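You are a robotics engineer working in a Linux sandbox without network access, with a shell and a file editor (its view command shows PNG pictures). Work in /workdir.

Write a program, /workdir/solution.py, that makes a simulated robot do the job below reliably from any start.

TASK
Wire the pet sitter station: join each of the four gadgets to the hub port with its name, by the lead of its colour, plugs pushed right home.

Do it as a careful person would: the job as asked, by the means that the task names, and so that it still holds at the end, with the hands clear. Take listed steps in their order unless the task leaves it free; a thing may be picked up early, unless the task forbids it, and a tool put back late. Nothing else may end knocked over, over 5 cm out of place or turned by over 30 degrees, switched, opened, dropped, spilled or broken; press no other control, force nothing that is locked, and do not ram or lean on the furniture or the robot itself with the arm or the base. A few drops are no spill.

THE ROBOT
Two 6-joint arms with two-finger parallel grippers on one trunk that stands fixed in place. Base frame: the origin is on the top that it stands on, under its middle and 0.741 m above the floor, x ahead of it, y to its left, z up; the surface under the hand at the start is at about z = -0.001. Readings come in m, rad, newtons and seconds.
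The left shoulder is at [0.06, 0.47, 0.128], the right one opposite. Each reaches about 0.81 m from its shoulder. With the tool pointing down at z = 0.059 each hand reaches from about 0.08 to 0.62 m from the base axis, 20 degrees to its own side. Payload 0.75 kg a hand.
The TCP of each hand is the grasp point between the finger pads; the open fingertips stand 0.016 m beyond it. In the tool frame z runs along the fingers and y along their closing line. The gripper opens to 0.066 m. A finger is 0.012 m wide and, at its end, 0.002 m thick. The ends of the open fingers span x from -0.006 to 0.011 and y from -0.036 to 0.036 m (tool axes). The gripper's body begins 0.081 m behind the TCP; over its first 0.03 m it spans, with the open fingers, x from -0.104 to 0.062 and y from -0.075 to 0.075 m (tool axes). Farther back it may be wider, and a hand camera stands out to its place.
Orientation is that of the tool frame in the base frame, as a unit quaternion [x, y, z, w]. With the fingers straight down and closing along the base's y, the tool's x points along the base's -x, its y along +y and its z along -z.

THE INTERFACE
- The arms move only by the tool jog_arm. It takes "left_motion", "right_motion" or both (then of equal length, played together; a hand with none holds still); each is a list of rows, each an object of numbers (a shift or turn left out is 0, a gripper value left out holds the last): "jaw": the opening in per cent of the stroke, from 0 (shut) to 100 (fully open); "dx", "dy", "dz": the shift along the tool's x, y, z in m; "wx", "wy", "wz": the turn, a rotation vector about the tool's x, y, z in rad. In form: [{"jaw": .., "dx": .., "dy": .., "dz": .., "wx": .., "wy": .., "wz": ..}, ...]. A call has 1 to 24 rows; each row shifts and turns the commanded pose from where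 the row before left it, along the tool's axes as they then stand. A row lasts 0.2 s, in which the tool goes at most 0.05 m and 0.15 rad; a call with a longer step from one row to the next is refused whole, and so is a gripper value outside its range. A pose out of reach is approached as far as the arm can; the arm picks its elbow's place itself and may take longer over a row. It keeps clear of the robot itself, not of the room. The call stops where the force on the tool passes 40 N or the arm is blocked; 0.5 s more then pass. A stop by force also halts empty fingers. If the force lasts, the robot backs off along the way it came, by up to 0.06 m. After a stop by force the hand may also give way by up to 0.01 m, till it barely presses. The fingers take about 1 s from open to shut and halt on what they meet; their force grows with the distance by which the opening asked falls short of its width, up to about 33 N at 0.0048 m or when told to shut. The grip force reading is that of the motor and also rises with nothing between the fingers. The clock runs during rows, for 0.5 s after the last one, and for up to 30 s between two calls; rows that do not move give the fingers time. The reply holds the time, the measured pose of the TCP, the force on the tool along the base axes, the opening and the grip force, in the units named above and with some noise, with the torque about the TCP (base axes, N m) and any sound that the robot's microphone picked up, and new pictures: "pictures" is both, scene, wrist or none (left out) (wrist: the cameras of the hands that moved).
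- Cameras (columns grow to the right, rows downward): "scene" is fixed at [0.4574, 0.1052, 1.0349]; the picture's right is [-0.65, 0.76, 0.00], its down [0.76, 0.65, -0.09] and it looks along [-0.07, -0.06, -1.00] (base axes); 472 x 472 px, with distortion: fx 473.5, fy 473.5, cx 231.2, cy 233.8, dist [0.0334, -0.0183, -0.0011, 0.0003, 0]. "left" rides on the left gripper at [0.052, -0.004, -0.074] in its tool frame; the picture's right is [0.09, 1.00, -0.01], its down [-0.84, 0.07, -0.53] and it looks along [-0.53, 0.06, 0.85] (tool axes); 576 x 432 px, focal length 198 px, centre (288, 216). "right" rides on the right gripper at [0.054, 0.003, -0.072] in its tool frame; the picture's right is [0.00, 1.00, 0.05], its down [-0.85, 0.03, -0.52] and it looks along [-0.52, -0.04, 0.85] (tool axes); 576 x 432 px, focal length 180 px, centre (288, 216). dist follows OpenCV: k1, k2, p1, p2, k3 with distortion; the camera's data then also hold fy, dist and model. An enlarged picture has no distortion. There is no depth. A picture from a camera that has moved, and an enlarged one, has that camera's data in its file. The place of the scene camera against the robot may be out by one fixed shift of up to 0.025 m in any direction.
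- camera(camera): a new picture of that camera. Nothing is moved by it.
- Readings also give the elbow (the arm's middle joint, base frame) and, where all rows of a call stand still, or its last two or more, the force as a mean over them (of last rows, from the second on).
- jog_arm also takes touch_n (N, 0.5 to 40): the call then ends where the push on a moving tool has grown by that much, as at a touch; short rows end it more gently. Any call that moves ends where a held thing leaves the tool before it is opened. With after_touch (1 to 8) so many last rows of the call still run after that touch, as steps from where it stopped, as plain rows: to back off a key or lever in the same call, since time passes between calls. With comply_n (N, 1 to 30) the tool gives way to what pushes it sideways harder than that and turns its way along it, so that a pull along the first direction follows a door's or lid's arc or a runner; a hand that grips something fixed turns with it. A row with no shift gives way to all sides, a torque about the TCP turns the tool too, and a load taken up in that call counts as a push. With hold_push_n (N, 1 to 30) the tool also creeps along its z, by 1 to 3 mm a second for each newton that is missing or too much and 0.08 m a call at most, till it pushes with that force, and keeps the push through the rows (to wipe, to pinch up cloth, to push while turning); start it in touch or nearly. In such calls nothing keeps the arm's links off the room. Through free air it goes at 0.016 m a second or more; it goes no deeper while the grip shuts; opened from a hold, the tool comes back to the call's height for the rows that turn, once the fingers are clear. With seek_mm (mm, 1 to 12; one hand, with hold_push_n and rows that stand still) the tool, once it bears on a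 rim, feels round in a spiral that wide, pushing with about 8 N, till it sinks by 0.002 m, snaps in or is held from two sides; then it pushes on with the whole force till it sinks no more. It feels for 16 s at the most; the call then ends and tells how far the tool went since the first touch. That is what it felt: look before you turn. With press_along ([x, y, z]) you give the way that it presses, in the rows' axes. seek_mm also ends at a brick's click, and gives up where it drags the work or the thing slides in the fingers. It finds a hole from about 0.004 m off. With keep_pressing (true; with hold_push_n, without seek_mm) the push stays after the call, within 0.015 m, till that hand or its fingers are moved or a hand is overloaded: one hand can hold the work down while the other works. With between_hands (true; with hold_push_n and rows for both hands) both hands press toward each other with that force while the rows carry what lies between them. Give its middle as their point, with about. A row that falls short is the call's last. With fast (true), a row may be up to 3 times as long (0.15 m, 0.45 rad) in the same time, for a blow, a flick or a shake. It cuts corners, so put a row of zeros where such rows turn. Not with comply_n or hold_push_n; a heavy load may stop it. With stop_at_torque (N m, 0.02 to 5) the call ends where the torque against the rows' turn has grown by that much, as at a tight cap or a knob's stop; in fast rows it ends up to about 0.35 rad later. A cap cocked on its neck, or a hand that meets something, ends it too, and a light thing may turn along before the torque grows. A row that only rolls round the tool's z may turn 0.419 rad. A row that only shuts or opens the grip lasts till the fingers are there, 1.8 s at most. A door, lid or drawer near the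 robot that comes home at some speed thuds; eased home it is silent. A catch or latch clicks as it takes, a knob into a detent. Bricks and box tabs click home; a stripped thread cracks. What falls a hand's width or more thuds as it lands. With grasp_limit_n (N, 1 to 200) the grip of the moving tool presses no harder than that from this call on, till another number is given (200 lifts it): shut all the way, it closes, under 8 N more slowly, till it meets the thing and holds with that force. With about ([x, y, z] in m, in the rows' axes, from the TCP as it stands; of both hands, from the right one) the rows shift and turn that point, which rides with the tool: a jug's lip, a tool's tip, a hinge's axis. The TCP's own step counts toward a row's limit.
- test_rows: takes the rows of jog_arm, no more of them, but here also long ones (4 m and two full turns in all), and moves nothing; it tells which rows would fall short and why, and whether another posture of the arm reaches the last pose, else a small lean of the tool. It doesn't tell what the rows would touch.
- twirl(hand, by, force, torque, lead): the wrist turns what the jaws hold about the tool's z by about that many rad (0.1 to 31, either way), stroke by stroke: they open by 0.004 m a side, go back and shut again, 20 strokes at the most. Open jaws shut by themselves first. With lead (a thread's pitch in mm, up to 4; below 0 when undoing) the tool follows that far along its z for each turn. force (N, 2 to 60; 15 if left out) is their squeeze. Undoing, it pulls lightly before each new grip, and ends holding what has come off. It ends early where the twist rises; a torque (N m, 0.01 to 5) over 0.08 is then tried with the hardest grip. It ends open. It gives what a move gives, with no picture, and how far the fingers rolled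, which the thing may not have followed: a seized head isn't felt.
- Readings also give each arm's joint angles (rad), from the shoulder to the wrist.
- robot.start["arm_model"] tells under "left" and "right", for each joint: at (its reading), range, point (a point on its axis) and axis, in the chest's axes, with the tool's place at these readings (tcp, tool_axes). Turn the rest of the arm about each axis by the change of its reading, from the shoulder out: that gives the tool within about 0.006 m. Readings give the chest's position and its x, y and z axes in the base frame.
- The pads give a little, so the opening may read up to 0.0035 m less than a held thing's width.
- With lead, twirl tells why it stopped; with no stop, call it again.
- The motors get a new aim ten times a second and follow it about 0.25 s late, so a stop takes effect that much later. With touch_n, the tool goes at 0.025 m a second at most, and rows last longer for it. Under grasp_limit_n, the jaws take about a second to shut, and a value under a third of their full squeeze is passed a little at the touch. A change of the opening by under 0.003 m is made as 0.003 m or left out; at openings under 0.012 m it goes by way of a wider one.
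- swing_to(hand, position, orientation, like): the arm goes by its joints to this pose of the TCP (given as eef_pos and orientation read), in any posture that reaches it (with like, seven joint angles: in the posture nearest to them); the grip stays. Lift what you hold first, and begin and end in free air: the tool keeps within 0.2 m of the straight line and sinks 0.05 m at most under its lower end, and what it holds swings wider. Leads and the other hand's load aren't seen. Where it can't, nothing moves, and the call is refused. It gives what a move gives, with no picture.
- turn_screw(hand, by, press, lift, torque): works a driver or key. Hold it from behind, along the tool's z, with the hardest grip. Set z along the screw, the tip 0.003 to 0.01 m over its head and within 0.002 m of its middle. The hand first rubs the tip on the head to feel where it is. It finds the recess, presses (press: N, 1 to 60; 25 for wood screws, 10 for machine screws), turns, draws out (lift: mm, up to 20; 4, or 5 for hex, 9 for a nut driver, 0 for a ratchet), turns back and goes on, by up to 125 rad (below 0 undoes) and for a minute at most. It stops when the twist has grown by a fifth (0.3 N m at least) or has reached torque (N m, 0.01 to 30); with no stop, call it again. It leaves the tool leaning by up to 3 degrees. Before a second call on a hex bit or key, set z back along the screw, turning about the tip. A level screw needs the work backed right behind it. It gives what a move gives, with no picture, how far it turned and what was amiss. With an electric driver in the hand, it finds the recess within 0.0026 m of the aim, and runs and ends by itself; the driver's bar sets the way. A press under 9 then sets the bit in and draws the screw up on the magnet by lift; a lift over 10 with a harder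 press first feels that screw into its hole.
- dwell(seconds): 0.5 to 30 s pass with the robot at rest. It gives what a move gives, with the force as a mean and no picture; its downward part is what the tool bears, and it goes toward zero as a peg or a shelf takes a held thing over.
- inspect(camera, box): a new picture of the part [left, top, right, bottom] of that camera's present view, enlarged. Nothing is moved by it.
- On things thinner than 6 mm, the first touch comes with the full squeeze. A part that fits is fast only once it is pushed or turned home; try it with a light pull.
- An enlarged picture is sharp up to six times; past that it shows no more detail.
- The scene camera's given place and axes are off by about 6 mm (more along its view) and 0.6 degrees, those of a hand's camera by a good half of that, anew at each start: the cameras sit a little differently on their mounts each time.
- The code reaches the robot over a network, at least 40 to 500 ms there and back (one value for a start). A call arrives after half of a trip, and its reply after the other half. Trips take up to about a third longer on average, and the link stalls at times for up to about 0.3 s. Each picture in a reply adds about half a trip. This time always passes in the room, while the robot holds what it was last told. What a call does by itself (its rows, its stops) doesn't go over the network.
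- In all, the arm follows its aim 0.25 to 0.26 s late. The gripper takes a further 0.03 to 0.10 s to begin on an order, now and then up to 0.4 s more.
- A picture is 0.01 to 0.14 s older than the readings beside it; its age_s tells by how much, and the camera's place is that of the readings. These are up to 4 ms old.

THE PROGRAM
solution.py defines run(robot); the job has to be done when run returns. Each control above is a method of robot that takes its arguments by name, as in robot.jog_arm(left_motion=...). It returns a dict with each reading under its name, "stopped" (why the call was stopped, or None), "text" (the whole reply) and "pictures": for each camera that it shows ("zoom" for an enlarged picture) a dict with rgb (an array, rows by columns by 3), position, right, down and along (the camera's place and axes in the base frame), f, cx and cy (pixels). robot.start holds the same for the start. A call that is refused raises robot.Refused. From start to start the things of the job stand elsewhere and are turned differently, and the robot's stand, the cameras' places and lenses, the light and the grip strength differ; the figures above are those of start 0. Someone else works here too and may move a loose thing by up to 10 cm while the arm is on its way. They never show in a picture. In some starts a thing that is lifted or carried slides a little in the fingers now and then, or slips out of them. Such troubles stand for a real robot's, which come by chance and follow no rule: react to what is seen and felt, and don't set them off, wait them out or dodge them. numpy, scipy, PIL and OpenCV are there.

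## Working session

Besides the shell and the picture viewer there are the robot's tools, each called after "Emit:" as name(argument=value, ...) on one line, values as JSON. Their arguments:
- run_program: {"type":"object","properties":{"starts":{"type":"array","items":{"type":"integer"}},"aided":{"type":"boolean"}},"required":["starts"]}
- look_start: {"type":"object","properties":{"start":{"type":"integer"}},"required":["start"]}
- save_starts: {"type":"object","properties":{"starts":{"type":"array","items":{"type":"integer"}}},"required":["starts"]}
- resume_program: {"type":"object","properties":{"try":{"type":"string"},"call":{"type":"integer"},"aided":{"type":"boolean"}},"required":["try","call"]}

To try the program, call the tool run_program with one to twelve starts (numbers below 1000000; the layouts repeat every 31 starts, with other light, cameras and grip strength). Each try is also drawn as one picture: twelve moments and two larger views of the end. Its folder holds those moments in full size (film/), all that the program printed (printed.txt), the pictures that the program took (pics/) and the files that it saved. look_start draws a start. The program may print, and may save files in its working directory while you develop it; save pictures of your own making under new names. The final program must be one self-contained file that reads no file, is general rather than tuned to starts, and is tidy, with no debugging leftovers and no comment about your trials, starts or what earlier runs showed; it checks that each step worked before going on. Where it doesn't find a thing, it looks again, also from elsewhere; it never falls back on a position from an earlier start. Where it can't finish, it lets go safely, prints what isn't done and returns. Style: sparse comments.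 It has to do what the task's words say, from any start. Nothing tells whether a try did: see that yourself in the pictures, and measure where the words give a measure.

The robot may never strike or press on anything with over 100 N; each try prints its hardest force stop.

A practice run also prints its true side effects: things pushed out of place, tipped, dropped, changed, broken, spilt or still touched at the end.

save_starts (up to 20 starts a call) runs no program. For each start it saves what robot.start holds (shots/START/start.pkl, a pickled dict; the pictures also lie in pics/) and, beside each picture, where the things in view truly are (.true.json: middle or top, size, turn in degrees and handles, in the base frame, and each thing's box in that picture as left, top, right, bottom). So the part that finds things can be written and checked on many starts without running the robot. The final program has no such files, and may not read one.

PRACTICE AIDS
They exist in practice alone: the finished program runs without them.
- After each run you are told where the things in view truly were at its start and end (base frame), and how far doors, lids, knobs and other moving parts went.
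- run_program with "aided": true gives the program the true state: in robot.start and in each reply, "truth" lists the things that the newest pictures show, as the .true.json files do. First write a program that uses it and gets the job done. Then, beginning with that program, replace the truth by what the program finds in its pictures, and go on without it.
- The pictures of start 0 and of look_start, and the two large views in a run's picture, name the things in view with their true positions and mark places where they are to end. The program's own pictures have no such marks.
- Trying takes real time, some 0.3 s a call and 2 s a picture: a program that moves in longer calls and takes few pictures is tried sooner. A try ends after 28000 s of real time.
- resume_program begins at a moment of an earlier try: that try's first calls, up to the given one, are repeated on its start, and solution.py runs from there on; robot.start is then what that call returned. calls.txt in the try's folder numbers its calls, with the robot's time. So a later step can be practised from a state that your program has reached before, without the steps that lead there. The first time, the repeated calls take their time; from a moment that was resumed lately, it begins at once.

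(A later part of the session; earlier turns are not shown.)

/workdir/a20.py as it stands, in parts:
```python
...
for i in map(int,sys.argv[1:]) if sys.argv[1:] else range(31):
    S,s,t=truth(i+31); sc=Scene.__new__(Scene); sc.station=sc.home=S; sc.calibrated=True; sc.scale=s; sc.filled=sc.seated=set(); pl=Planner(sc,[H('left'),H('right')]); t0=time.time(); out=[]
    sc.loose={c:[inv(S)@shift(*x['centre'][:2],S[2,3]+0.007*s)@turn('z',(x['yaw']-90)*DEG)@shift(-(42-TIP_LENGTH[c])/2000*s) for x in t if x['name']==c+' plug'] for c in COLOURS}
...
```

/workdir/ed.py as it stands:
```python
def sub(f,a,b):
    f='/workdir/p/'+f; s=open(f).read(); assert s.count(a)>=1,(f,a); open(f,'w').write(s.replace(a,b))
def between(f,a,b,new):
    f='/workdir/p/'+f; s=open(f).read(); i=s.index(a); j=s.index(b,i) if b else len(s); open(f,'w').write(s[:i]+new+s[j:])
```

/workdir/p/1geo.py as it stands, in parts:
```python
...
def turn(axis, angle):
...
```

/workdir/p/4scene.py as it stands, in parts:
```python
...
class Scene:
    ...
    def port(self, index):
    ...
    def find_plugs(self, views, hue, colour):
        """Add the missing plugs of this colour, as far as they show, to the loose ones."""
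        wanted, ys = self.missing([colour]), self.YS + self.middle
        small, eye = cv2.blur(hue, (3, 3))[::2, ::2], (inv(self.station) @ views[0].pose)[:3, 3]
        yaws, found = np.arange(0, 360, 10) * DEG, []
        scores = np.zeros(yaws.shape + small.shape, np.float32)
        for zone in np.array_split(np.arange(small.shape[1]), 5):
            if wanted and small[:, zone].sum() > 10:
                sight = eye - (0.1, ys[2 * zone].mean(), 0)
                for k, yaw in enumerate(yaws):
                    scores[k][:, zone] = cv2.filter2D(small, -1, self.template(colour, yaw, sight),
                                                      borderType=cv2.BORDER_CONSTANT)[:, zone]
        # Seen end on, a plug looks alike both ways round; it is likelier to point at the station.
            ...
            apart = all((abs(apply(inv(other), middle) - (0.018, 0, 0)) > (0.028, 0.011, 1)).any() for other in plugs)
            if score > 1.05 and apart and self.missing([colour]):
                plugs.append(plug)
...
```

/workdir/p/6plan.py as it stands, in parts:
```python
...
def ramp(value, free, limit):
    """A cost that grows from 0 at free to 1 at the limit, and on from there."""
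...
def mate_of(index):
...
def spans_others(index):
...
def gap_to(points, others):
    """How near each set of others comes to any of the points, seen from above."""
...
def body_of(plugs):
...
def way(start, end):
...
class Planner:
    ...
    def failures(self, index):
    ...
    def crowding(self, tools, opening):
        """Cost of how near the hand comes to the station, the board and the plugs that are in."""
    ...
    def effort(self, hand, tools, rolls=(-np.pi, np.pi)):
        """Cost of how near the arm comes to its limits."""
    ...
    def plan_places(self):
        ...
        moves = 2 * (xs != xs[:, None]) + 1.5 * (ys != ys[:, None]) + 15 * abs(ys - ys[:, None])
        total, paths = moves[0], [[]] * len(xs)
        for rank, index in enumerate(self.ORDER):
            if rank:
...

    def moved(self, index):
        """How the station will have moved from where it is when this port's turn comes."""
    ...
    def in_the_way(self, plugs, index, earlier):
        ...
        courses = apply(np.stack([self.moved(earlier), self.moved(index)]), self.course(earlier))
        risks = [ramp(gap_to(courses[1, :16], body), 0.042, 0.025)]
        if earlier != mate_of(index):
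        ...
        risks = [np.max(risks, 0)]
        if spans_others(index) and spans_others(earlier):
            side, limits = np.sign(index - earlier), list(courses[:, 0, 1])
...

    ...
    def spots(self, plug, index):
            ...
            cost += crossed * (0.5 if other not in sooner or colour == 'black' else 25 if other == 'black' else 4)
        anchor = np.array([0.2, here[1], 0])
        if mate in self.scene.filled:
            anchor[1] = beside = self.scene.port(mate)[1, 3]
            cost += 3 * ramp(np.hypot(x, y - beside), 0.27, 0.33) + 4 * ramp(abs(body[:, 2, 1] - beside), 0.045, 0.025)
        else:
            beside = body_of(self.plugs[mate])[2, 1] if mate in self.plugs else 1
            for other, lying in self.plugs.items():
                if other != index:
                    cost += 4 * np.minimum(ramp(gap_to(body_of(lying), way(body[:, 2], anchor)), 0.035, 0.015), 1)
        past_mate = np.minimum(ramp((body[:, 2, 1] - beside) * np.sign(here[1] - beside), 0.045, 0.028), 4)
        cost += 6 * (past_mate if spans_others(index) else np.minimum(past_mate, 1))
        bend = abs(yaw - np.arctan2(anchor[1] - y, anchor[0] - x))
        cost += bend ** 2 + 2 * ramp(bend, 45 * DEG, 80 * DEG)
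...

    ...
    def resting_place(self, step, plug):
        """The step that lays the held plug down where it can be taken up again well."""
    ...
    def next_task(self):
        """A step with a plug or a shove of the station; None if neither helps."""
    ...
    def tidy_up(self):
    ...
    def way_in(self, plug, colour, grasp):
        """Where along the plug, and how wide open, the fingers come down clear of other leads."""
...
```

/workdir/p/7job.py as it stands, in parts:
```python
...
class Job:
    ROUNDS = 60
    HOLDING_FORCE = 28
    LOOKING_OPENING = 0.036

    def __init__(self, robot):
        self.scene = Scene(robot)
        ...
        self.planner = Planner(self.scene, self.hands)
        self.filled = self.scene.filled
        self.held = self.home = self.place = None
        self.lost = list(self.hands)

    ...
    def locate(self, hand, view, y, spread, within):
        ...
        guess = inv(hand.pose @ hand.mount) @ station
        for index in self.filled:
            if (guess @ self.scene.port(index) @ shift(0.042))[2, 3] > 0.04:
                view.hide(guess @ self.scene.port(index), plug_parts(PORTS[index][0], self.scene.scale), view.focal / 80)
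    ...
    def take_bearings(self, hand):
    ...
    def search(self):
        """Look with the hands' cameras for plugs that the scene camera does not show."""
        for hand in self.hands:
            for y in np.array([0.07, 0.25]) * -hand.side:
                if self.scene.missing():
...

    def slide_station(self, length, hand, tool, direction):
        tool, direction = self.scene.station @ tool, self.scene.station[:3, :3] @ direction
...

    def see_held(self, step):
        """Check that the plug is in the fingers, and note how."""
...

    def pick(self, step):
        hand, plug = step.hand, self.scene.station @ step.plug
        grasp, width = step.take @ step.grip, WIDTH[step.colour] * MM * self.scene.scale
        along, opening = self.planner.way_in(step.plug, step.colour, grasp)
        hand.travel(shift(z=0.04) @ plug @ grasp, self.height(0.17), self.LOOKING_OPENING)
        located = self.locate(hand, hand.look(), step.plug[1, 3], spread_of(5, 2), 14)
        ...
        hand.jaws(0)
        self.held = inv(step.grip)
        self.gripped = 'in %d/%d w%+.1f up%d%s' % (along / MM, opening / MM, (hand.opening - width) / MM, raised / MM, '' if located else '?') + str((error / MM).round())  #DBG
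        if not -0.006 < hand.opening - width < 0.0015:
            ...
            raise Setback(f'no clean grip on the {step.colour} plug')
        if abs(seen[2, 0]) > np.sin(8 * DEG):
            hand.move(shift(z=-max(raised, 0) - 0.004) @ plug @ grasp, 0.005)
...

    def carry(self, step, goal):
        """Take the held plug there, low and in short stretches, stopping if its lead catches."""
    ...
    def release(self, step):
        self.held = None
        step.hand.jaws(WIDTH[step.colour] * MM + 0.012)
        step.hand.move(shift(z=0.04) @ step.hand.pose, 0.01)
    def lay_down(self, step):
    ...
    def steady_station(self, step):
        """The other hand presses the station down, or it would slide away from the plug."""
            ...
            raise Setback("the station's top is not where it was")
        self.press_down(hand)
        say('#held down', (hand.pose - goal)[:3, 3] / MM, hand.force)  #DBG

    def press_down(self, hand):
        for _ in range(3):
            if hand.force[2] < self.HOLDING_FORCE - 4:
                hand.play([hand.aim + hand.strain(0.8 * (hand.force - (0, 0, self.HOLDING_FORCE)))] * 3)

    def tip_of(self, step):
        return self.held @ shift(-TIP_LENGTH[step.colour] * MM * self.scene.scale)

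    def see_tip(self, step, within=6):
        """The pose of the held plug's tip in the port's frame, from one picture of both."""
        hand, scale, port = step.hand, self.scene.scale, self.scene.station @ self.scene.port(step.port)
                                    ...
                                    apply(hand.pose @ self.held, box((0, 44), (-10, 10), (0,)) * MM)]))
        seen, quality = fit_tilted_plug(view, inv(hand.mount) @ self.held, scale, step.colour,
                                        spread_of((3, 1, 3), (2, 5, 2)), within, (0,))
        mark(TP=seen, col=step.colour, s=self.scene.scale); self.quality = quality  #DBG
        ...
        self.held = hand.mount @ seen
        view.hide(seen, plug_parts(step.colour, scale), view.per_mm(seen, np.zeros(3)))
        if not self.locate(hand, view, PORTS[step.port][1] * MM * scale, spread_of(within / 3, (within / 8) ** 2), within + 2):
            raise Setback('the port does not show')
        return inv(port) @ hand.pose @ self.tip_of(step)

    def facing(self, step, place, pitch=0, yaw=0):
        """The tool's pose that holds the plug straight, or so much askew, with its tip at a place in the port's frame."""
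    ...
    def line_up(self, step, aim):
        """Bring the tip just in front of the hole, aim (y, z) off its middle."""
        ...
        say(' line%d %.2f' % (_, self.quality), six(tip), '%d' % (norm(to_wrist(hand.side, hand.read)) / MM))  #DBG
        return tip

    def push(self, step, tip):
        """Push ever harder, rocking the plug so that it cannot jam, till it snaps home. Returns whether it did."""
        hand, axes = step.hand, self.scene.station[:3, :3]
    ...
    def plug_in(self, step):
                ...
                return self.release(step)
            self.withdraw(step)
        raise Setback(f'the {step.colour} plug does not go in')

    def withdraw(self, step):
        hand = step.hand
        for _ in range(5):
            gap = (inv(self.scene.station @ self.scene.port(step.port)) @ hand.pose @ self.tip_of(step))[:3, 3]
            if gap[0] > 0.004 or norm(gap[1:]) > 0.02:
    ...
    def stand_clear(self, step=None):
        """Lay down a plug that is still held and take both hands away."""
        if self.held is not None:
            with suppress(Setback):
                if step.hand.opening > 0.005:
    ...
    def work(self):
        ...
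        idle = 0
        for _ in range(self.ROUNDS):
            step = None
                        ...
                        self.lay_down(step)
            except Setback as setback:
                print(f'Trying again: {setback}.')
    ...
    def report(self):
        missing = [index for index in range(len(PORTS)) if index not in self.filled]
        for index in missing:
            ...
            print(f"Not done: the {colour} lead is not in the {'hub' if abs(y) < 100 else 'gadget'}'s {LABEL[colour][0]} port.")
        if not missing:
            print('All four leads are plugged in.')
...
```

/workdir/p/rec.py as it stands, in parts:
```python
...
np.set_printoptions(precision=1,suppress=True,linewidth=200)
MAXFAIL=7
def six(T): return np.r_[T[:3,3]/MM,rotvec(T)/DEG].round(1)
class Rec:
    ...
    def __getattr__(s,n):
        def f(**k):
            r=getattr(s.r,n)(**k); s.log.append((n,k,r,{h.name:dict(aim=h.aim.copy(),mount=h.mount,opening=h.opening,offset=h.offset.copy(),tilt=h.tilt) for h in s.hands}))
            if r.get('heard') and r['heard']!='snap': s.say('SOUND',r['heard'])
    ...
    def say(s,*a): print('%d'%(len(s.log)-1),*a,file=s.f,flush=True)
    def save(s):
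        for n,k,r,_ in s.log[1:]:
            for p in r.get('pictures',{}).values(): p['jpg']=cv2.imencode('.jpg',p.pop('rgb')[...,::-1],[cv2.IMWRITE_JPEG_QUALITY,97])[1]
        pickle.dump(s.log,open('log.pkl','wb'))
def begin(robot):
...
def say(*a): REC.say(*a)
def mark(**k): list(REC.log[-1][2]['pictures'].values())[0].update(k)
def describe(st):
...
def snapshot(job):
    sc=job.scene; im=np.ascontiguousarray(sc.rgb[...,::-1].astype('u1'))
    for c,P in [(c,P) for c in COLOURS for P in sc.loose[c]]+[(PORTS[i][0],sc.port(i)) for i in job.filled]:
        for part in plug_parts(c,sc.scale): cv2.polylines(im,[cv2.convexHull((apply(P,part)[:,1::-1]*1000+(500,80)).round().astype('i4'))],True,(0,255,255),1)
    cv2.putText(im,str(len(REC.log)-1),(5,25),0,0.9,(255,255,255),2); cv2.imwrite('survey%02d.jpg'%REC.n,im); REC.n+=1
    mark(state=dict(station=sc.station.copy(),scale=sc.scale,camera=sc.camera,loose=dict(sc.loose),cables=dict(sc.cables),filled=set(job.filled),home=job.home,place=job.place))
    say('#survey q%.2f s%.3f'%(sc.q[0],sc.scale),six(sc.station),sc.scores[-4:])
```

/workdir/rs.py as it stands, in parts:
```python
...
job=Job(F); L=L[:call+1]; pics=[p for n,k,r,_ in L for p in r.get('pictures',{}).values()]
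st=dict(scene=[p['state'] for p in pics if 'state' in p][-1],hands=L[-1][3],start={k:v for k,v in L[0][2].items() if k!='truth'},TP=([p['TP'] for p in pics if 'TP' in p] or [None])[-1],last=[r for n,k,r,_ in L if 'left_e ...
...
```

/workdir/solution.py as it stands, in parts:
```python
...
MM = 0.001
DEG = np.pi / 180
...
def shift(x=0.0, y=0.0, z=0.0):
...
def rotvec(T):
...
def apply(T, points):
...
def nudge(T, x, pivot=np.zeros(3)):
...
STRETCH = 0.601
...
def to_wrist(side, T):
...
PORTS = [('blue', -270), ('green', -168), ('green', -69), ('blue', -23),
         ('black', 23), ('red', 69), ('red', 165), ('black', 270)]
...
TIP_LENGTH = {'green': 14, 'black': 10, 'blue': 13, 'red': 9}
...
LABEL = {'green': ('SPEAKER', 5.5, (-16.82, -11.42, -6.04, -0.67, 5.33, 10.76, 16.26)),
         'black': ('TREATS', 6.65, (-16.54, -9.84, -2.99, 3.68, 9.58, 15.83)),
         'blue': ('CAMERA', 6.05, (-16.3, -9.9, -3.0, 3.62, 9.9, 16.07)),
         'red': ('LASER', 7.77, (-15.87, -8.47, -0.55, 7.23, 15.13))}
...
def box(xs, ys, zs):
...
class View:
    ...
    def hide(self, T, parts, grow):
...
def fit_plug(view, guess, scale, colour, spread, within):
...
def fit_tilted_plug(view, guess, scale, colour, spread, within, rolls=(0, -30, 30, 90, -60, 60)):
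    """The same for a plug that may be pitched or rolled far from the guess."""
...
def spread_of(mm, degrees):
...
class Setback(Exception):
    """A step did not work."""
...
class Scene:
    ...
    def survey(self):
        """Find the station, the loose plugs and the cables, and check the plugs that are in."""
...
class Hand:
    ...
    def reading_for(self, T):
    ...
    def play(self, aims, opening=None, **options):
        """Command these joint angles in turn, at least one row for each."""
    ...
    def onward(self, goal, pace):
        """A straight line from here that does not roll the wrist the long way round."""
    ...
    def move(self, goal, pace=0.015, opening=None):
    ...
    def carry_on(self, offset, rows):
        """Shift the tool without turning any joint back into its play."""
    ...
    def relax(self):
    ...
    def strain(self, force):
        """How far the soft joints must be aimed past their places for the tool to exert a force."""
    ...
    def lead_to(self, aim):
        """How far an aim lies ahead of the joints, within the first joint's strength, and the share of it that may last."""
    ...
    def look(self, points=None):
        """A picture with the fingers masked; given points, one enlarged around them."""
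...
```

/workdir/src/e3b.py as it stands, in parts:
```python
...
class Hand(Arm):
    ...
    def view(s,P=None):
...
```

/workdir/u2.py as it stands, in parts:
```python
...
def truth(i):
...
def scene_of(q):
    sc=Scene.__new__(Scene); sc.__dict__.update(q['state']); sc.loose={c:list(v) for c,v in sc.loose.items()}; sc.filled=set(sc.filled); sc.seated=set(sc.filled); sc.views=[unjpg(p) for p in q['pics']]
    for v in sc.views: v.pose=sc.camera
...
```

```bash
cd /workdir && cat > e.py <<'E'
from ed import *
f='6plan.py'
sub(f,"total, paths = moves[0], [[]]","total, paths = 0.8 * moves[0], [[]]")
between(f,"        risks = [ramp(gap_to(courses[1, :16]","        if spans_others(index) and spans_others(earlier)",'''        looped = self.ORDER.index(mate_of(earlier)) < self.ORDER.index(index)
        risks = [ramp(gap_to(courses[1, :16], body), 0.042, 0.025) + looped * ramp(gap_to(np.vstack(courses), body), 0.03, 0.012)]
''')
between(f,"        anchor = np.array([0.2, here[1], 0])","        bend = abs(yaw",'''        anchor = np.array([0.2, here[1], 0])
        if mate in self.scene.filled:
            anchor[1] = self.scene.port(mate)[1, 3]
        else:
            for other, lying in self.plugs.items():
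                if other != index:
                    cost += 4 * np.minimum(ramp(gap_to(body_of(lying), way(body[:, 2], anchor)), 0.035, 0.015), 1)
        beside = body_of(self.plugs.get(mate, self.scene.port(mate)))[2, 1]
        apart = (body[:, 2, 1] - beside) * np.sign(here[1] - beside)
        cost += 3 * ramp(np.hypot(x, apart), 0.27, 0.33) + 4 * ramp(abs(apart), 0.045, 0.025)
        cost += (20 if spans_others(index) else 6) * (apart < 0.028)
''')
E
python3 e.py; (python3 a20.py 19 8 23 17 > o1.txt 2>&1 & python3 a20.py 27 9 29 0 > o2.txt 2>&1; wait); cat o1.txt o2.txt
```

```text
19 17s 8 21 p0,p105,p105,p105,p-60,p-60,p-60,p0,23 S0 3L8/>(55,84,40) 5L-12/>(55,180,20) 7Rr16x10/>(55,-96,80) 7L-36z10/ 4Lr-36z30/>(110,156,60) 0L12x-18/x-10>(30,-24,-20) 0R-4x18/>(42,-180,0) S105 3L0/ 4L-4/ 5L-4/ S-60 1R-12z-20/x5 0R-8/x-1 2Rr4/>(110,-276,0) 2R0z-10/x5 S0 6Lr-4/>(55,156,0) 6L-8/ S0
8 15s 8 19 p0,p0,p0,p0,p-90,p-90,p-90,0,22 S0 3L-4/>(90,96,20) 5L-4/>(70,132,40) 7L8x-10/>(42,36,-20) 7L-4/ 4L-32z10/>(42,156,40) 0L4/x-10>(30,-60,0) 0Rr8x18/>(55,-216,20) 3L0/x-2 4L-8/x-5 5L-8/ S-90 1Rr4/>(55,-234,-20) 1R-12/x5 0R-4z-10/x-1 2R0z-10/x5 S0 6Lr-4/>(55,156,0) 6L-8/
23 13s 8 19 p0,p120,p120,p120,p0,p0,p0,p0,17 S0 3Lr8/>(42,96,0) 5L12/>(70,192,60) 7Rr8x18/>(55,-48,80) 7L-20x-10/x5 4Rr20/>(55,-36,80) 4L-28z10/z10>(42,144,40) 0R12x18/>(55,-72,0) S120 3L4/ 4L-4/x-5 5L-4/ S0 1R-16/ 0R-4/ 2R-4z-10/x5 6Lr0/>(55,180,0) 6L-4/ S0
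17 15s 8 20 p0,p45,p45,p45,p-90,p-90,p-90,p0,20 S0 3Lr4/>(70,72,40) 5L-4/>(70,132,40) 7L4x-18/x10 4L-36z10/>(42,156,40) 0L12z10/>(42,-48,-20) 0Rr-4x18/>(55,-204,0) S45 3L-4/x0 4L-20/x-15 5L-8/ S-90 1R-12/ 2R-16z-10/>(70,-210,0) 0R-8/x0 2R-8/x5 S0 6Lr-4/>(55,156,0) 6L-8/ S0
27 14s 8 19 p0,p75,p75,p75,p0,p0,p0,0,24 S0 3Lr-4/>(55,72,40) 5L-4/>(55,144,40) 7Rr32z-10/>(70,-72,80) 7L-36/ 4Lr-36z20/>(130,156,60) 0Lr36z-10/x-10>(90,-72,-40) S75 3L0/x0 4L-4/ 5L-4/ S0 1Rr16/>(70,-192,-60) 1R-8/x5 0R-8x18/x-1 2R12/ S0 6Lr-4/>(55,156,-20) 6L-8/
9 17s 8 19 p0,p0,p0,p0,p-105,p-105,p-105,0,22 S0 3L-16/>(70,72,40) 5L-4/>(70,132,40) 7L-4/ 4L-24/>(42,156,40) 0L-20z10/>(55,-132,80) 0Rr8x-10/>(70,-216,-20) 3L-4/ 4L-8/ 5L-8/ S-105 1Rr20x10/>(90,-159,-40) 1R-12x10/x5 2Rr4/>(110,-291,0) 0R0/ 2R0z-10/x5 S0 6Lr-4/>(55,156,0) 6L-8/
29 16s 8 20 p0,p120,p120,p120,p0,p0,p0,p0,18 S0 3Lr4/>(55,108,20) 5L0/>(70,192,60) 7R8z10/x10>(30,-12,20) 7L-8x-18/x10 4Rr24/>(55,-12,80) 4L-24z10/>(110,168,80) 0Rr32z10/>(110,-204,20) S120 3L0/x0 4L-8/x-5 5L-8/ 0Rr0/>(42,-336,20) S0 1R-12/ 0Rr-4/>(70,-204,0) 0R-12/ 2R-4z-10/x5 6L-12/x0 S0
0 10s 8 11 0,0,0,0,0,0,0,0,7 3L-8/>(55,60,40) 7L-8/x5 4L-28/>(70,132,40) 0L4/x-10>(42,-84,0) 3L-4/x0 4L-8/ 5L-16/ 1R-16z-20/ 0R-4/ 2R-4/x5 6L-16z10/
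```

```bash
cd /workdir && cat > e.py <<'E'
from ed import *
f='6plan.py'
sub(f,'''        bend = abs(yaw -''','''        if spans_others(index) and colour in sooner:
            cost += 3 * ramp(np.hypot(x, y - (self.moved(mate) @ self.scene.port(mate))[1, 3]), 0.25, 0.31)
        bend = abs(yaw -''')
f='7job.py'
sub(f,'''        self.filled = self.scene.filled
        self.held = self.home = self.place = None
''','''        self.held = None
''')
sub(f,"    ROUNDS = 60\n","    ROUNDS = 70\n")
sub(f,"        for index in self.filled:\n            if (guess","        for index in self.scene.filled:\n            if (guess")
sub(f,"for y in np.array([0.07, 0.25]) * -hand.side:","for y in np.array([0.07, 0.25]) * -hand.side + self.scene.middle:")
sub(f,"def slide_station(self, length, hand, tool, direction):","def slide_station(self, hand, tool, direction, length):")
between(f,"    def see_held","    def pick",'''    def see_held(self, step, view, within):
        """Check that the plug is in the fingers, and note how."""
        hand, scale = step.hand, self.scene.scale
        # The fingers centre a plug and square it up, so it is sought like that first.
        pinch = inv(step.grip) @ shift(0.023)
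        slip = inv(pinch) @ self.held @ shift(0.023)
        guess = nudge(pinch, np.r_[slip[:3, 3], rotvec(slip)] * (1, 0, 0.7, 1, 1, 0)) @ shift(-0.023)
        seen, quality = fit_plug(view, inv(hand.mount) @ guess, scale, step.colour, spread_of((3, 0.3, 1.5), (1.5, 5, 0.6)), within)
        if quality < 0.7:
            other = fit_tilted_plug(view, inv(hand.mount) @ self.held, scale, step.colour, spread_of((4, 1, 3), (4, 6, 2)), within, (0,))
            say('#wide %.2f %.2f' % (quality, other[1]))  #DBG
            if other[1] > quality + 0.08:
                seen, quality = other
        mark(TP=seen, col=step.colour, s=self.scene.scale); self.quality = quality  #DBG
        if quality < 0.45 or hand.opening < 0.008:
            raise Setback(f'the {step.colour} plug does not show in the fingers')
        self.held = hand.mount @ seen

''')
sub(f,'''        along, opening = self.planner.way_in(step.plug, step.colour, grasp)
''','''        lying = step.port not in self.scene.filled
        along, opening = self.planner.way_in(step.plug, step.colour, grasp) if lying else (0, width + 0.016)
''')
between(f,"        if abs(seen[2, 0]) > np.sin","    def carry",'''        if lying:
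            if abs(seen[2, 0]) > np.sin(8 * DEG):
                hand.move(shift(z=-max(raised, 0) - 0.004) @ plug @ grasp, 0.005)
            hand.move(shift(z=0.025) @ plug @ grasp, 0.008)
        self.see_held(step, hand.look(apply(hand.pose @ self.held, box((-22, 52), (-20, 20), (0,)) * MM)), 10)
        say('held %.2f' % self.quality, six(shift(-0.023) @ step.grip @ self.held @ shift(0.023)).round(), self.gripped)  #DBG

''')
between(f,"        self.press_down(hand)\n","    def tip_of",'''        self.press_down(hand)
        say('#held down', (hand.pose - goal)[:3, 3] / MM, hand.force)  #DBG

    def press_down(self, hand):
        for _ in range(3):
            if hand.force[2] < self.HOLDING_FORCE - 4 or norm(hand.force) > self.HOLDING_FORCE + 5:
                hand.play([hand.aim + hand.strain(0.8 * (hand.force - (0, 0, self.HOLDING_FORCE)))] * 3)

''')
between(f,"        seen, quality = fit_tilted_plug(view, inv(hand.mount) @ self.held, scale, step.colour,\n","        view.hide(seen, plug_parts",'''        self.see_held(step, view, within)
        seen = inv(hand.mount) @ self.held
''')
sub(f,"        return inv(port) @ hand.pose @ self.tip_of(step)\n",'''        return self.tip_at_port(step)
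''')
sub(f,'''    def see_tip(self, step, within=6):
        """The pose of the held plug's tip in the port's frame, from one picture of both."""''','''    def tip_at_port(self, step):
        """The pose of the held plug's tip in the port's frame."""
        return inv(self.scene.station @ self.scene.port(step.port)) @ step.hand.pose @ self.tip_of(step)

    def in_hole(self, step):
        tip = self.tip_at_port(step)[:3, 3]
        return tip[0] < -0.004 and norm(tip[1:]) < 0.005

    def see_tip(self, step, within=6):
        """Where the tip is, from one picture of both the plug and the port."""''')
between(f,"    def push(self","    def withdraw",'''    def push(self, step):
        """Push ever harder, rocking the plug so that it cannot jam, till it snaps home. Returns whether it did."""
        hand, axes, tip = step.hand, self.scene.station[:3, :3], self.tip_at_port(step)
        length = TIP_LENGTH[step.colour] * MM * self.scene.scale
        free, line, offset = hand.force, tip[:3, 3], hand.offset
        if tip[0, 3] > 0:
            hand.snapped = False
            hand.carry_on(-(tip[0, 3] + 0.004) * axes[:, 0], 4)
            tip = self.see_tip(step)
        trail = self.trail = ['%.1f,%.1f,%.1f' % tuple(tip[:3, 3] / MM)]  #DBG
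        for force in (4, 7, 10, 13, 16, 19, 22, 25, 28, 31):
            self.press_down(hand.partner)
            wanted = free + axes @ np.r_[force, np.clip(1500 * (tip[:3, 3] - line)[1:], -4, 4)]
            full, share = hand.lead_to(hand.aim + hand.strain(0.9 * (hand.force - wanted)))
            aims = [hand.angles + share * full] * 3
            if force > 7 and tip[0, 3] + length > 0.001:
                aims = [hand.onward(self.facing(step, tip[:3, 3], *askew), 1)[-1] + share * full for askew in self.ROCKING]
            hand.play([(hand.aim + aims[0]) / 2] + aims + aims[-1:] * 2)
            if share < 1 and not hand.snapped:
                hand.play([hand.aim + (1 - share) * full, hand.aim, hand.aim])
            last, tip = tip, self.see_tip(step)
            trail.append('%d%s:%.1f' % (force, 'p' * bool(share < 1), tip[0, 3] / MM) + '*' * hand.snapped)  #DBG
            say('#push', force, six(tip), (hand.force - free) @ axes, '%.2f %.3f' % (share, full[0]), hand.partner.force.round(), ((hand.offset - offset) / MM).round())  #DBG
            gap, stuck = tip[0, 3] + length, (last - tip)[0, 3] < 0.0004
            home = gap < 0.0025 if hand.snapped else gap < 0.0012 and stuck and force >= 22
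            if home or force >= 13 and stuck and tip[0, 3] > -0.002 or norm(tip[1:3, 3]) > 0.004:
                break
            if norm(hand.offset - offset) > 0.012:
                raise Setback('the station slides')
        say(' push', ' '.join(trail), home); self.trail = []  #DBG
        hand.relax()
        return home

    def check_grip(self, step):
        """Can the arm still push the plug straight home, the way that it sits in the fingers?"""
        hand = step.hand
        tools = np.stack([self.facing(step, (x, 0, 0)) for x in (0.004, -TIP_LENGTH[step.colour] * MM * self.scene.scale)])
        stretch = norm(to_wrist(hand.side, hand.reading_for(tools[0])))
        tools = inv(self.scene.station) @ tools
        most_stretch, most_crowding = (0.596, 4) if self.planner.failures(step.port) < 2 else (STRETCH, 8)
        if stretch > most_stretch or self.planner.crowding(tools, 0.018).max() > most_crowding or np.isinf(self.planner.effort(hand, tools)).any():
            say('askew %d %.1f' % (stretch / MM, self.planner.crowding(tools, 0.018).max()))  #DBG
            raise Setback(f'the {step.colour} plug sits askew in the fingers')

    def plug_in(self, step):
        if step.port not in self.scene.filled:
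            self.check_grip(step)
            self.carry(step, self.facing(step, (0.025, 0, 0.003)))
        self.see_tip(step, 14)
        self.steady_station(step)
        self.scene.tried.add(step.port)
        self.see_tip(step)
        for aim in np.array([(0, 0), (0, -1), (0, 1), (0, 0)]) * MM:
            try:
                if not self.in_hole(step):
                    self.withdraw(step)
                    self.line_up(step, aim)
                if self.push(step):
                    self.scene.seated.add(step.port)
                    break
                self.withdraw(step)
            except Stopped as stop:
                say('STOP', stop, *self.trail, step.hand.force.round(), step.hand.partner.force.round())  #DBG
                step.hand.relax()
            self.see_tip(step, 14)
        else:
            raise Setback(f'the {step.colour} plug does not go in')
        self.release(step)

''')
sub(f,"gap = (inv(self.scene.station @ self.scene.port(step.port)) @ hand.pose @ self.tip_of(step))[:3, 3]","gap = self.tip_at_port(step)[:3, 3]")
sub(f,"        return tip\n\n    def push","\n    def push")
between(f,"                    self.withdraw(step)\n                    self.lay_down","            if self.held is not None:\n                with",'''                    if not self.in_hole(step):
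                        self.withdraw(step)
                        self.lay_down(self.planner.resting_place(step, inv(self.scene.station) @ step.hand.pose @ self.held))
''')
sub(f,'"""Lay down a plug that is still held and take both hands away."""','"""Lay down a plug that is still held, unless it sticks in its port, and take both hands away."""')
sub(f,"        self.held = inv(step.grip)\n","        self.held, hand.snapped = inv(step.grip), False\n        self.trail = []  #DBG\n")
between(f,"        for _ in range(self.ROUNDS)","            except Setback as setback",'''        for left in range(self.ROUNDS, 0, -1):
            step = None
            try:
                self.scene.survey()
                snapshot(self)  #DBG
                while self.lost:
                    self.take_bearings(self.lost[-1])
                    self.lost.pop()
                self.search()
                task = self.planner.next_task() if left > 8 else self.planner.tidy_up()
                if task is None:
                    idle += 1
                    if len(self.scene.seated) == len(PORTS) or idle > 2:
                        break
                elif isinstance(task, Shove):
                    self.slide_station(*task)
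                else:
                    step = task
                    say('==', describe(step))  #DBG
                    self.pick(step)
                    if step.spot is None:
                        self.plug_in(step)
                    else:
                        self.lay_down(step)
''')
between(f,"        missing = [index for index in range(len(PORTS))","        if not missing",'''        missing = [index for index in range(len(PORTS)) if index not in self.scene.seated]
        for index in missing:
            colour, y = PORTS[index]
            print(f"Not done: the {colour} lead is not home in the {'hub' if abs(y) < 100 else 'gadget'}'s {LABEL[colour][0]} port.")
''')
f='rec.py'
sub(f,"r=getattr(s.r,n)(**k); s.log.append((n,k,r,{","r=getattr(s.r,n)(**k); q=dict(r); q['pictures']={c:dict({a:b for a,b in p.items() if a!='rgb'},jpg=cv2.imencode('.jpg',p['rgb'][...,::-1],[cv2.IMWRITE_JPEG_QUALITY,97])[1]) for c,p in r.get('pictures',{}).items()}; s.log.append((n,k,q,{")
between(f,"        for n,k,r,_ in s.log[1:]","        pickle.dump","")
sub(f,"job.filled","sc.filled")
sub(f,"home=job.home,place=job.place","seated=set(sc.seated),tried=set(sc.tried),home=sc.home,calibrated=True,place=job.planner.place,places=job.planner.places")
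E
python3 e.py; ./mk; cat rs.py; grep -n "self.filled\|self.home\|self.place" p/7job.py p/6plan.py | head -20; python3 -m pyflakes solution.py 2>&1 | head
```

```text
built
# rs.py RUN CALL [experiment.py]: solution.py that resumes with the logged state
from u2 import *
import base64,re,zlib
run,call=sys.argv[1],int(sys.argv[2]); L=load(run)
class F: start=L[0][2]
job=Job(F); L=L[:call+1]; pics=[p for n,k,r,_ in L for p in r.get('pictures',{}).values()]
st=dict(scene=[p['state'] for p in pics if 'state' in p][-1],hands=L[-1][3],start={k:v for k,v in L[0][2].items() if k!='truth'},TP=([p['TP'] for p in pics if 'TP' in p] or [None])[-1],last=[r for n,k,r,_ in L if 'left_eef_pos' in r and 'right_eef_pos' in r][-1])
st['start']['pictures']={n:dict(p,rgb=p['rgb']*0) for n,p in st['start']['pictures'].items()}; st['last']={k:v for k,v in st['last'].items() if k not in('pictures','truth')}
st['step']=([r['step'] for n,k,r,_ in L if 'step' in r] or [None])[-1]
src=''.join(open(f).read() for f in sorted(glob.glob('p/[1-8]*.py'))+['p/rec.py'])
src+='''
import base64,zlib
def resumed(robot):
    st=pickle.loads(zlib.decompress(base64.b64decode(%r)))
    robot=begin(robot); robot.start=st['start']; robot.log[0]=('start',{},st['start'],None); job=Job(robot); robot.hands=job.hands
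    job.home=st['scene'].pop('home'); job.place=st['scene'].pop('place'); job.filled|=st['scene'].pop('filled'); job.scene.__dict__.update(st['scene'],calibrated=True); job.lost=[]
    for h in job.hands: h.note(st['last']); d=st['hands'][h.name]; d.pop('opening'); h.__dict__.update(d)
    step=None
    if st['step']:
        h=job.hands[st['step']['hand']=='right']; step=Step(**dict(st['step'],hand=h)); job.planner.assign()
        job.seen=None if st['TP'] is None else h.mount@st['TP']
    return robot,job,step
def run(robot):
    robot,job,step=resumed(robot)
    try: experiment(robot,job,step)
    finally: robot.save()
def experiment(robot,job,step): job.work(); job.report()
'''%base64.b64encode(zlib.compress(pickle.dumps(st)))
if sys.argv[3:]: src+=open(sys.argv[3]).read()
open('solution.py','w').write(src)
p/6plan.py:62:        self.places, self.place = {}, None
p/6plan.py:140:        self.places = dict(zip(self.ORDER, self.scene.home @ shift(xs[best], ys[best])))
p/6plan.py:141:        self.place = self.places[self.ORDER[0]]
p/6plan.py:146:        return inv(self.place) @ self.places[index]
p/6plan.py:299:        if not self.places:
p/6plan.py:307:                self.place = self.places[self.queue[0]]
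p/6plan.py:317:        self.place = self.scene.home
p/6plan.py:373:            length = min((inv(self.scene.station @ touch) @ self.place @ touch)[0, 3], 0.11)
python3.13: No module named pyflakes
```

```bash
cd /workdir && cat > e.py <<'E'
from ed import *
f='7job.py'
sub(f,"    LOOKING_OPENING = 0.036\n","    LOOKING_OPENING = 0.036\n    ROCKING = np.array([(0, 0), (-2.5, 0), (-2.5, 1.5), (0, 1.5), (2.5, 0), (2.5, -1.5), (0, -1.5), (-1, 0), (0, 0)]) * DEG\n")
sub(f,"            gap, stuck = tip","            if force == 4 and step.port in SABOTAGE and self.scene.home[0, 3] < 0.315: SABOTAGE.remove(step.port); raise Setback('sabotage')  #DBG\n            gap, stuck = tip")
sub('rec.py',"MAXFAIL=7\n","MAXFAIL=9\nSABOTAGE={3,1,5,7}\n")
s=open('u2.py').read().replace("sc.seated=set(sc.filled);","sc.seated=set(sc.filled); sc.__dict__.update({} if 'calibrated' in q['state'] else dict(calibrated=False));"); open('u2.py','w').write(s)
s=open('rs.py').read()
a=s.index("    job.home=st"); b=s.index("    for h in job.hands: h.note")
open('rs.py','w').write(s[:a]+"    job.planner.place=st['scene'].pop('place'); job.planner.places=st['scene'].pop('places'); job.scene.__dict__.update(st['scene']); job.lost=[]\n"+s[b:])
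E
python3 e.py; ./mk; (python3 a36.py "q['run']=='021_start41' and 600<q['i']<950" | grep -v green | tail; python3 a36.py "q['run']!='021_start41' and q['i']%4==1" | tail -12 ) > o1.txt & python3 a36.py "q['run']!='021_start41' and q['i']%4==0" | tail -12; wait; cat o1.txt
```

```text
built
019_start21 8 black old [(57, 0, 0)] new [(56, 11, 0)]  [1.72, 1.29, 1.21, 0.98]
121 1.9017878544232076 [1.16 1.38 1.52 1.73]
021_start41 659 blue old [(40, -262, 55)] new [(53, -244, 64)]  [1.29, 0.98, 0.82]
021_start41 787 blue old [(70, -311, 72)] new [] MISS [1.02, 0.89, 0.86]
021_start41 829 blue old [(154, -211, -111)] new [(140, -246, 66)]  [1.44, 1.1, 1.03]
021_start41 918 blue old [(78, -225, -128)] new [] MISS [0.91, 0.81]
6 1.8587215741475422 [1.29  1.328 1.44  1.62 ]
021_start23 1285 blue old [(63, -65, -73)] new [] MISS [1.0]
021_start23 1349 blue old [(66, -65, -71)] new [] MISS [1.05, 0.79, 0.7]
100 1.8881833577156066 [1.22  1.428 1.519 1.74 ]
```

```bash
cd /workdir && python3 a37.py "q['run']=='021_start23' and q['i'] in (1285,1349)" blue; cp v/m.png v/a.png; python3 a37.py "q['run']=='019_start21' and q['i']==8" black; python3 -c "
import cv2,numpy as np
cv2.imwrite('v/m.png',np.hstack([cv2.imread('v/a.png'),cv2.imread('v/m.png')]))"
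```

```text
(no output)
```

View /workdir/v/m.png

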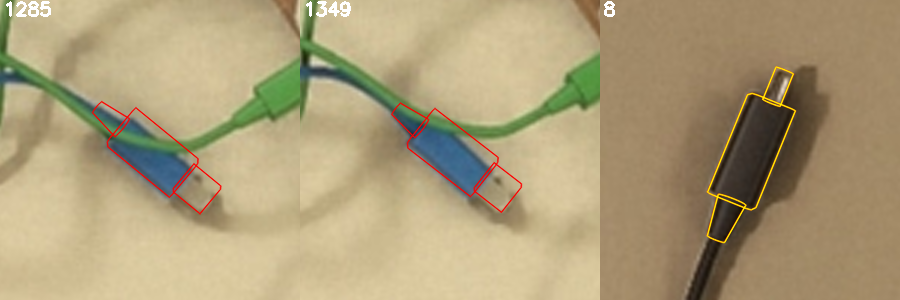

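```bash
cd /workdir && python3 - <<'E'
from u2 import *
S,s,t=truth(52)
print([six(inv(S)@shift(*x['centre'][:2],S[2,3]+0.007*s)@turn('z',(x['yaw']-90)*DEG)@shift(-(42-10)/2000*s))[[0,1,5]] for x in t if x['name']=='black plug'])
from ed import *
sub('4scene.py','score > 1.05','score > 0.98')
E
./mk
```

```text
[array([  86.6, -135.3,  -29. ]), array([57.6, -1. ,  0. ])]
built
```

Emit:
run_program(starts=[14,19,8,40])

```text
start 14: the program ran to its end; ended at 1724 s after 896 calls; force stops 2, the hardest at 43 N; side effects: none; picture: runs/022_start14/film.png
truly, at the start (base frame, m): green lead middle [0.519, -0.269, 0.003]; green plug middle [0.425, -0.288, 0.007], turned 78.0 degrees; green plug middle [0.401, -0.229, 0.007], turned 82.0 degrees; black lead middle [0.495, -0.07, 0.003]; black plug middle [0.369, -0.109, 0.007], turned 66.0 degrees; black plug middle [0.432, 0.004, 0.007], turned 116.0 degrees; blue lead middle [0.531, 0.154, 0.002]; blue plug middle [0.427, 0.098, 0.007], turned 69.0 degrees; blue plug middle [0.428, 0.227, 0.007], turned 89.0 degrees; red lead middle [0.435, 0.394, 0.003]; red plug middle [0.358, 0.269, 0.007], turned 135.0 degrees; red plug middle [0.331, 0.427, 0.007], turned 125.0 degrees; pet sitter station middle [0.264, 0.047, 0.056], turned 93.0 degrees; wiring board middle [0.384, 0.053, -0.005], turned 93.0 degrees
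truly, at the end (base frame, m): green lead middle [0.411, -0.081, 0.022]; green plug middle [0.32, -0.015, 0.037], turned 92.0 degrees; green plug middle [0.324, -0.107, 0.037], turned 93.0 degrees; black lead middle [0.405, 0.188, 0.018]; black plug middle [0.318, 0.072, 0.037], turned 94.0 degrees; black plug middle [0.308, 0.301, 0.037], turned 91.0 degrees; blue lead middle [0.418, -0.081, 0.02]; blue plug middle [0.329, -0.202, 0.037], turned 94.0 degrees; blue plug middle [0.319, 0.028, 0.037], turned 90.0 degrees; red lead middle [0.403, 0.198, 0.019]; red plug middle [0.317, 0.115, 0.037], turned 96.0 degrees; red plug middle [0.312, 0.204, 0.038], turned 93.0 degrees
Trying again: sabotage.
Trying again: sabotage.
Trying again: sabotage.
Trying again: sabotage.
All four leads are plugged in.

start 19: the program ran to its end; ended at 1659 s after 1037 calls; force stops 0; side effects: none; picture: runs/022_start19/film.png
truly, at the start (base frame, m): green lead middle [0.65, -0.223, 0.004]; green plug middle [0.588, -0.318, 0.008], turned 149.0 degrees; green plug middle [0.528, -0.232, 0.008], turned 120.0 degrees; black lead middle [0.615, -0.061, 0.004]; black plug middle [0.523, -0.118, 0.008], turned 57.0 degrees; black plug middle [0.515, -0.022, 0.008], turned 124.0 degrees; blue lead middle [0.689, 0.159, 0.003]; blue plug middle [0.586, 0.075, 0.008], turned 100.0 degrees; blue plug middle [0.578, 0.22, 0.008], turned 87.0 degrees; red lead middle [0.584, 0.355, 0.004]; red plug middle [0.508, 0.268, 0.008], turned 105.0 degrees; red plug middle [0.453, 0.426, 0.008], turned 74.0 degrees; pet sitter station middle [0.43, 0.026, 0.059], turned 94.0 degrees; wiring board middle [0.55, 0.034, -0.004], turned 94.0 degrees
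truly, at the end (base frame, m): green lead middle [0.584, -0.096, 0.023]; green plug middle [0.491, -0.032, 0.04], turned 93.0 degrees; green plug middle [0.498, -0.128, 0.04], turned 94.0 degrees; black lead middle [0.569, 0.178, 0.018]; black plug middle [0.488, 0.057, 0.04], turned 95.0 degrees; black plug middle [0.472, 0.296, 0.04], turned 93.0 degrees; blue lead middle [0.589, -0.099, 0.025]; blue plug middle [0.49, 0.012, 0.04], turned -89.0 degrees; blue plug middle [0.505, -0.226, 0.04], turned -85.0 degrees; red lead middle [0.557, 0.192, 0.022]; red plug middle [0.485, 0.102, 0.04], turned 95.0 degrees; red plug middle [0.479, 0.195, 0.04], turned 94.0 degrees
Trying again: no clean grip on the black plug.
All four leads are plugged in.

start 8: the program ran to its end; ended at 1815 s after 971 calls; force stops 0; side effects: none; picture: runs/022_start8/film.png
truly, at the start (base frame, m): green lead middle [0.658, -0.194, 0.007]; green plug middle [0.59, -0.307, 0.011], turned 106.0 degrees; green plug middle [0.546, -0.18, 0.011], turned 140.0 degrees; black lead middle [0.638, 0.027, 0.007]; black plug middle [0.521, -0.05, 0.011], turned 107.0 degrees; black plug middle [0.543, 0.077, 0.011], turned 91.0 degrees; blue lead middle [0.618, 0.172, 0.007]; blue plug middle [0.511, 0.144, 0.011], turned 71.0 degrees; blue plug middle [0.509, 0.232, 0.011], turned 82.0 degrees; red lead middle [0.571, 0.41, 0.007]; red plug middle [0.506, 0.31, 0.011], turned 105.0 degrees; red plug middle [0.438, 0.462, 0.011], turned 78.0 degrees; pet sitter station middle [0.401, 0.072, 0.062], turned 98.0 degrees; wiring board middle [0.52, 0.089, -0.001], turned 98.0 degrees
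truly, at the end (base frame, m): green lead middle [0.568, -0.056, 0.027]; green plug middle [0.473, 0.008, 0.043], turned 99.0 degrees; green plug middle [0.488, -0.087, 0.043], turned 100.0 degrees; black lead middle [0.53, 0.232, 0.025]; black plug middle [0.46, 0.099, 0.043], turned 101.0 degrees; black plug middle [0.421, 0.336, 0.043], turned 98.0 degrees; blue lead middle [0.577, -0.049, 0.024]; blue plug middle [0.505, -0.185, 0.043], turned 101.0 degrees; blue plug middle [0.466, 0.053, 0.043], turned 97.0 degrees; red lead middle [0.537, 0.227, 0.023]; red plug middle [0.454, 0.144, 0.042], turned 102.0 degrees; red plug middle [0.438, 0.236, 0.043], turned 99.0 degrees
All four leads are plugged in.

start 40: the program ran to its end; ended at 2037 s after 1176 calls; force stops 0; side effects: none; picture: runs/022_start40/film.png
truly, at the start (base frame, m): green lead middle [0.676, -0.176, 0.004]; green plug middle [0.551, -0.227, 0.008], turned 75.0 degrees; green plug middle [0.592, -0.103, 0.008], turned 86.0 degrees; black lead middle [0.607, 0.026, 0.004]; black plug middle [0.522, -0.023, 0.008], turned 56.0 degrees; black plug middle [0.499, 0.128, 0.008], turned 80.0 degrees; blue lead middle [0.549, 0.259, 0.004]; blue plug middle [0.488, 0.148, 0.008], turned 104.0 degrees; blue plug middle [0.444, 0.269, 0.008], turned 163.0 degrees; red lead middle [0.567, 0.463, 0.003]; red plug middle [0.475, 0.364, 0.008], turned 161.0 degrees; red plug middle [0.488, 0.503, 0.008], turned 109.0 degrees; pet sitter station middle [0.384, 0.096, 0.06], turned 100.0 degrees; wiring board middle [0.502, 0.118, -0.004], turned 100.0 degrees
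truly, at the end (base frame, m): green lead middle [0.567, -0.081, 0.024]; green plug middle [0.47, -0.026, 0.04], turned 100.0 degrees; green plug middle [0.488, -0.122, 0.04], turned 101.0 degrees; black lead middle [0.523, 0.2, 0.021]; black plug middle [0.456, 0.065, 0.04], turned 102.0 degrees; black plug middle [0.412, 0.305, 0.04], turned 99.0 degrees; blue lead middle [0.576, -0.089, 0.021]; blue plug middle [0.507, -0.221, 0.04], turned 103.0 degrees; blue plug middle [0.463, 0.018, 0.04], turned 98.0 degrees; red lead middle [0.544, 0.167, 0.018]; red plug middle [0.449, 0.108, 0.04], turned 97.0 degrees; red plug middle [0.431, 0.203, 0.04], turned 100.0 degrees
Trying again: no clean grip on the blue plug.
Trying again: the green plug sits askew in the fingers.
All four leads are plugged in.
```

```bash
cd /workdir; cat lb; ./lb 022_start40 | cut -c1-3500; ./lg -a 022_start40 | grep -E 'shove|survey' | tail -32 | cut -c1-110
```

```text
#!/bin/bash
# ./lb RUN [from to]: brief log
./lg "$1" | awk -v a=${2:-0} -v b=${3:-99999} '$1=="##" || ($1>=a && $1<=b)' | grep -v -E " laid | face 0| bearings" | sed -E 's/ push [^ ]+ .* ([0-9p]+:[^ ]+ (True|False))/ push \1/; s/^[0-9]+ (held|line|push|plug|in |withdraw)/\1/' | tr '\n' ';' | sed -E 's/;([0-9]+ ==|##)/\n\1/g; s/ == / /g'; echo
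## 022_start40;19 places p0 p0 p0 p0 p-90 p-90 p-90 0 20
19 shove 29 right [-1 -0.2 0]
39 shove 32 left [-1 -0.1 0]
59 red5 (113,234,60) L-12/>(42,205,20);held 0.90 [-1 0 0 -1 1 -0] in 0/35 w-1.1 up2[0 0 1]
84 blue3 (69,152,61) L-12/>(90,85,40);held 0.88 [-2 0 -1 -1 2 0] in 0/34 w-1.3 up2[0 1 -0]
111 black7 (89,18,-22) L-4/;held 0.74 [0 0 0 0 -3 0] in 0/21 w-1.3 up4[1 -1 5];line0 0.67 [2.3 0 -0.2 0.3 0.2 -0] 380;push 13:-10.0* True
170 black4 (103,-71,76) L-20/>(70,157,40);held 0.81 [0 0 0 0 -1 0] in 0/31 w-1.3 up3[-1 0 1]
199 blue0 (83,32,12) L-20/>(42,-130,80);held 0.92 [-2 0 -1 0 -2 -0] in 0/34 w-1.3 up5[0 0 -0]
228 blue0 (39,-129,58) Rr8z20/>(55,-214,20);in 0/40 w-16.9 up5?[2 -1 11];247 !! no clean grip on the blue plug
253 blue0 (38,-125,48) Rr8z20/>(55,-214,20);held 0.77 [-3 0 2 2 -1 -2] in 0/40 w-1.3 up4?[1 -1 -2]
284 blue3 (70,100,-29) L-4z10/;held 0.86 [-2 0 -2 1 -1 1] in -32/36 w-1.3 up2[-3 1 -1];line0 0.86 [1.7 0.2 0 0.3 1.6 0] 580;push 13:-12.6* True
339 black4 (71,161,22) L-8/;held 0.78 [2 0 1 0 -1 0] in 0/31 w-1.3 up1[-2 1 -1];line2 0.68 [1.9 -0.2 -0.1 0.1 -1 0.1] 542;push 13:-9.6* True
397 red5 (43,204,21) L-12/;held 0.92 [-2 0 0 0 0 -0] in 0/35 w-1.1 up1[0 0 -0];line0 0.84 [3.5 0.5 0.2 0.2 0.9 0] 520;push 10:-9.0* True
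449 shove 89 left [0.2 -1 0]
474 green1 (135,-151,-14) Rr20x10/>(90,-156,-40);held 0.79 [-1 0 -1 -3 -2 -0] in 0/31 w-0.8 up1?[1 1 3]
504 green1 (89,-154,-31) R-8x10/x5;held 0.59 [1 0 1 -1 -3 -1] in 0/31 w-0.8 up1[-1 -1 1];line2 0.84 [3.2 0.2 0.2 5.9 0.1 0.1] 570;push 13:-13.7* True
568 green2 (68,-263,-23) Rr4/>(110,-312,0);held 0.89 [1 0 0 1 -6 -0] in 0/31 w-1.3 up-4?[0 0 -0]
598 blue0 (47,-137,24) R-4z-10/x0;held 0.86 [-4 0 0 0 4 -1] in 0/36 w-1.3 up0[2 0 -0];line3 0.87 [3.2 2.4 0.5 0.1 -0.8 -0.2] 506;push 16:-13.7* True
671 green2 (109,-315,12) R0z-10/x5;held 0.87 [2 0 -4 0 -6 -0] in 0/33 w-1.3 up0?[-2 -1 1];685 askew 600 0.0;685 !! the green plug sits askew in the fingers
699 green2 (113,-274,-2) R4/;held 0.86 [-3 0 -1 0 0 -0] in 0/31 w-1.3 up0?[2 -1 1];line3 0.90 [2.9 0.1 0.5 0.4 0.3 0] 577;push 13:-14.0* True
769 shove 86 right [-0.2 1 0]
797 shove 83 right [-0.2 1 0]
825 shove 79 right [-0.2 1 0]
852 shove 75 right [-0.2 1 0]
879 shove 73 right [-0.2 1 0]
906 shove 25 right [1 0.2 0]
926 shove 37 left [1 0.2 0]
948 red6 (109,402,-91) Lr-4/>(55,141,-20);held 0.80 [0 0 2 0 -4 -0] in 0/35 w-1.1 up2?[0 1 -0]
977 red6 (55,140,-2) L-8/;held 0.88 [0 0 -1 0 -2 0] in 0/35 w-1.1 up3[-1 0 0];line3 0.85 [2.7 -0.7 1 0.5 0.2 -0.4] 520;push 13:-9.4* True
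1045 shove 70 right [-0.2 1 0]
1072 shove 69 right [-0.2 1 0]
1098 shove 69 right [-0.2 1 0]
1124 shove 68 right [-0.2 1 0]
1150 shove 68 right [-0.2 1 0];
1132 #shove [-19.9 74.6 1.9] [6.5 -20.2 5] 0.117
1133 #shove [-19.3 74.7 1.9] [6.5 -20.4 5.1] 0.118
1134 #shove [-19.3 74.7 1.9] [6.6 -20.2 3.9] 0.12
1135 #shove [-19.3 74.8 1.9] [7.1 -20.5 3] 0.117
1136 #shove [-20.4 74.8 2] [7 -20.9 2.6] 0.118
1137 #shove [-19.2 75.2 1.8] [7 -21.5 1.9] 0.12
1138 #shove [-20.2 75.2 2.1] [7.3 -21.6 0.1] 0.118
1139 #shove [-18.6 75.5 2] [7.6 -21.5 -0.3] 0.12
1140 #shove [-20.5 75.4 0.3] [7.5 -21.4 -0.8] 0.12
1141 #shove [-19.9 75.5 1.3] [7.4 -20.8 -0.9] 0.117
1142 #shove [-19.7 75.7 1.3] [7.5 -21.5 -0.8] 0.121
1150 #survey q0.88 s0.994 [458.9 50 4 0 0 10.4] [[], [], [], []]
1150 == shove 68 right [-0.2 1 0]
1151 #shove [-15 88.6 1.3] [0.9 -0.1 0.9] 0.0
1152 #shove [-15.3 88.1 2] [-2.4 -5.6 6.6] 0.024
1153 #shove [-15.3 87.7 2] [-4.3 -11.1 12.1] 0.047
1154 #shove [-15.2 75.4 2] [-0.8 -7.4 5.7] 0.039
1155 #shove [-17.1 75.1 2] [1.7 -11.3 7.9] 0.064
1156 #shove [-18.7 74.4 1.7] [3.1 -14.6 5.5] 0.084
1157 #shove [-20.9 73.8 1.8] [5.5 -19.1 5] 0.106
1158 #shove [-20.1 74.1 1.9] [6.7 -20.7 4.3] 0.118
1159 #shove [-19.8 74.2 2] [6.7 -20.3 5] 0.118
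1160 #shove [-19.9 74.3 2] [6.8 -20.5 4.2] 0.119
1161 #shove [-19.8 74.4 2] [6.7 -20.5 2.7] 0.118
1162 #shove [-20.6 74.3 2] [7.7 -22.8 3.5] 0.118
1163 #shove [-20.8 74.5 2] [6.8 -22.2 2.4] 0.121
1164 #shove [-20 74.8 1.7] [7.2 -21.2 0.7] 0.118
1165 #shove [-20 74.8 1.7] [7.1 -21.1 -0.4] 0.119
1166 #shove [-19.8 74.9 1.8] [7.3 -20.9 -0.5] 0.117
1167 #shove [-19.1 75.4 2] [7.5 -21.8 0.3] 0.121
1168 #shove [-19.7 75.1 1.2] [7.3 -20.9 -0.8] 0.116
1176 #survey q0.88 s0.994 [458.9 50.4 4 0 0 10.4] [[], [], [], []]
```

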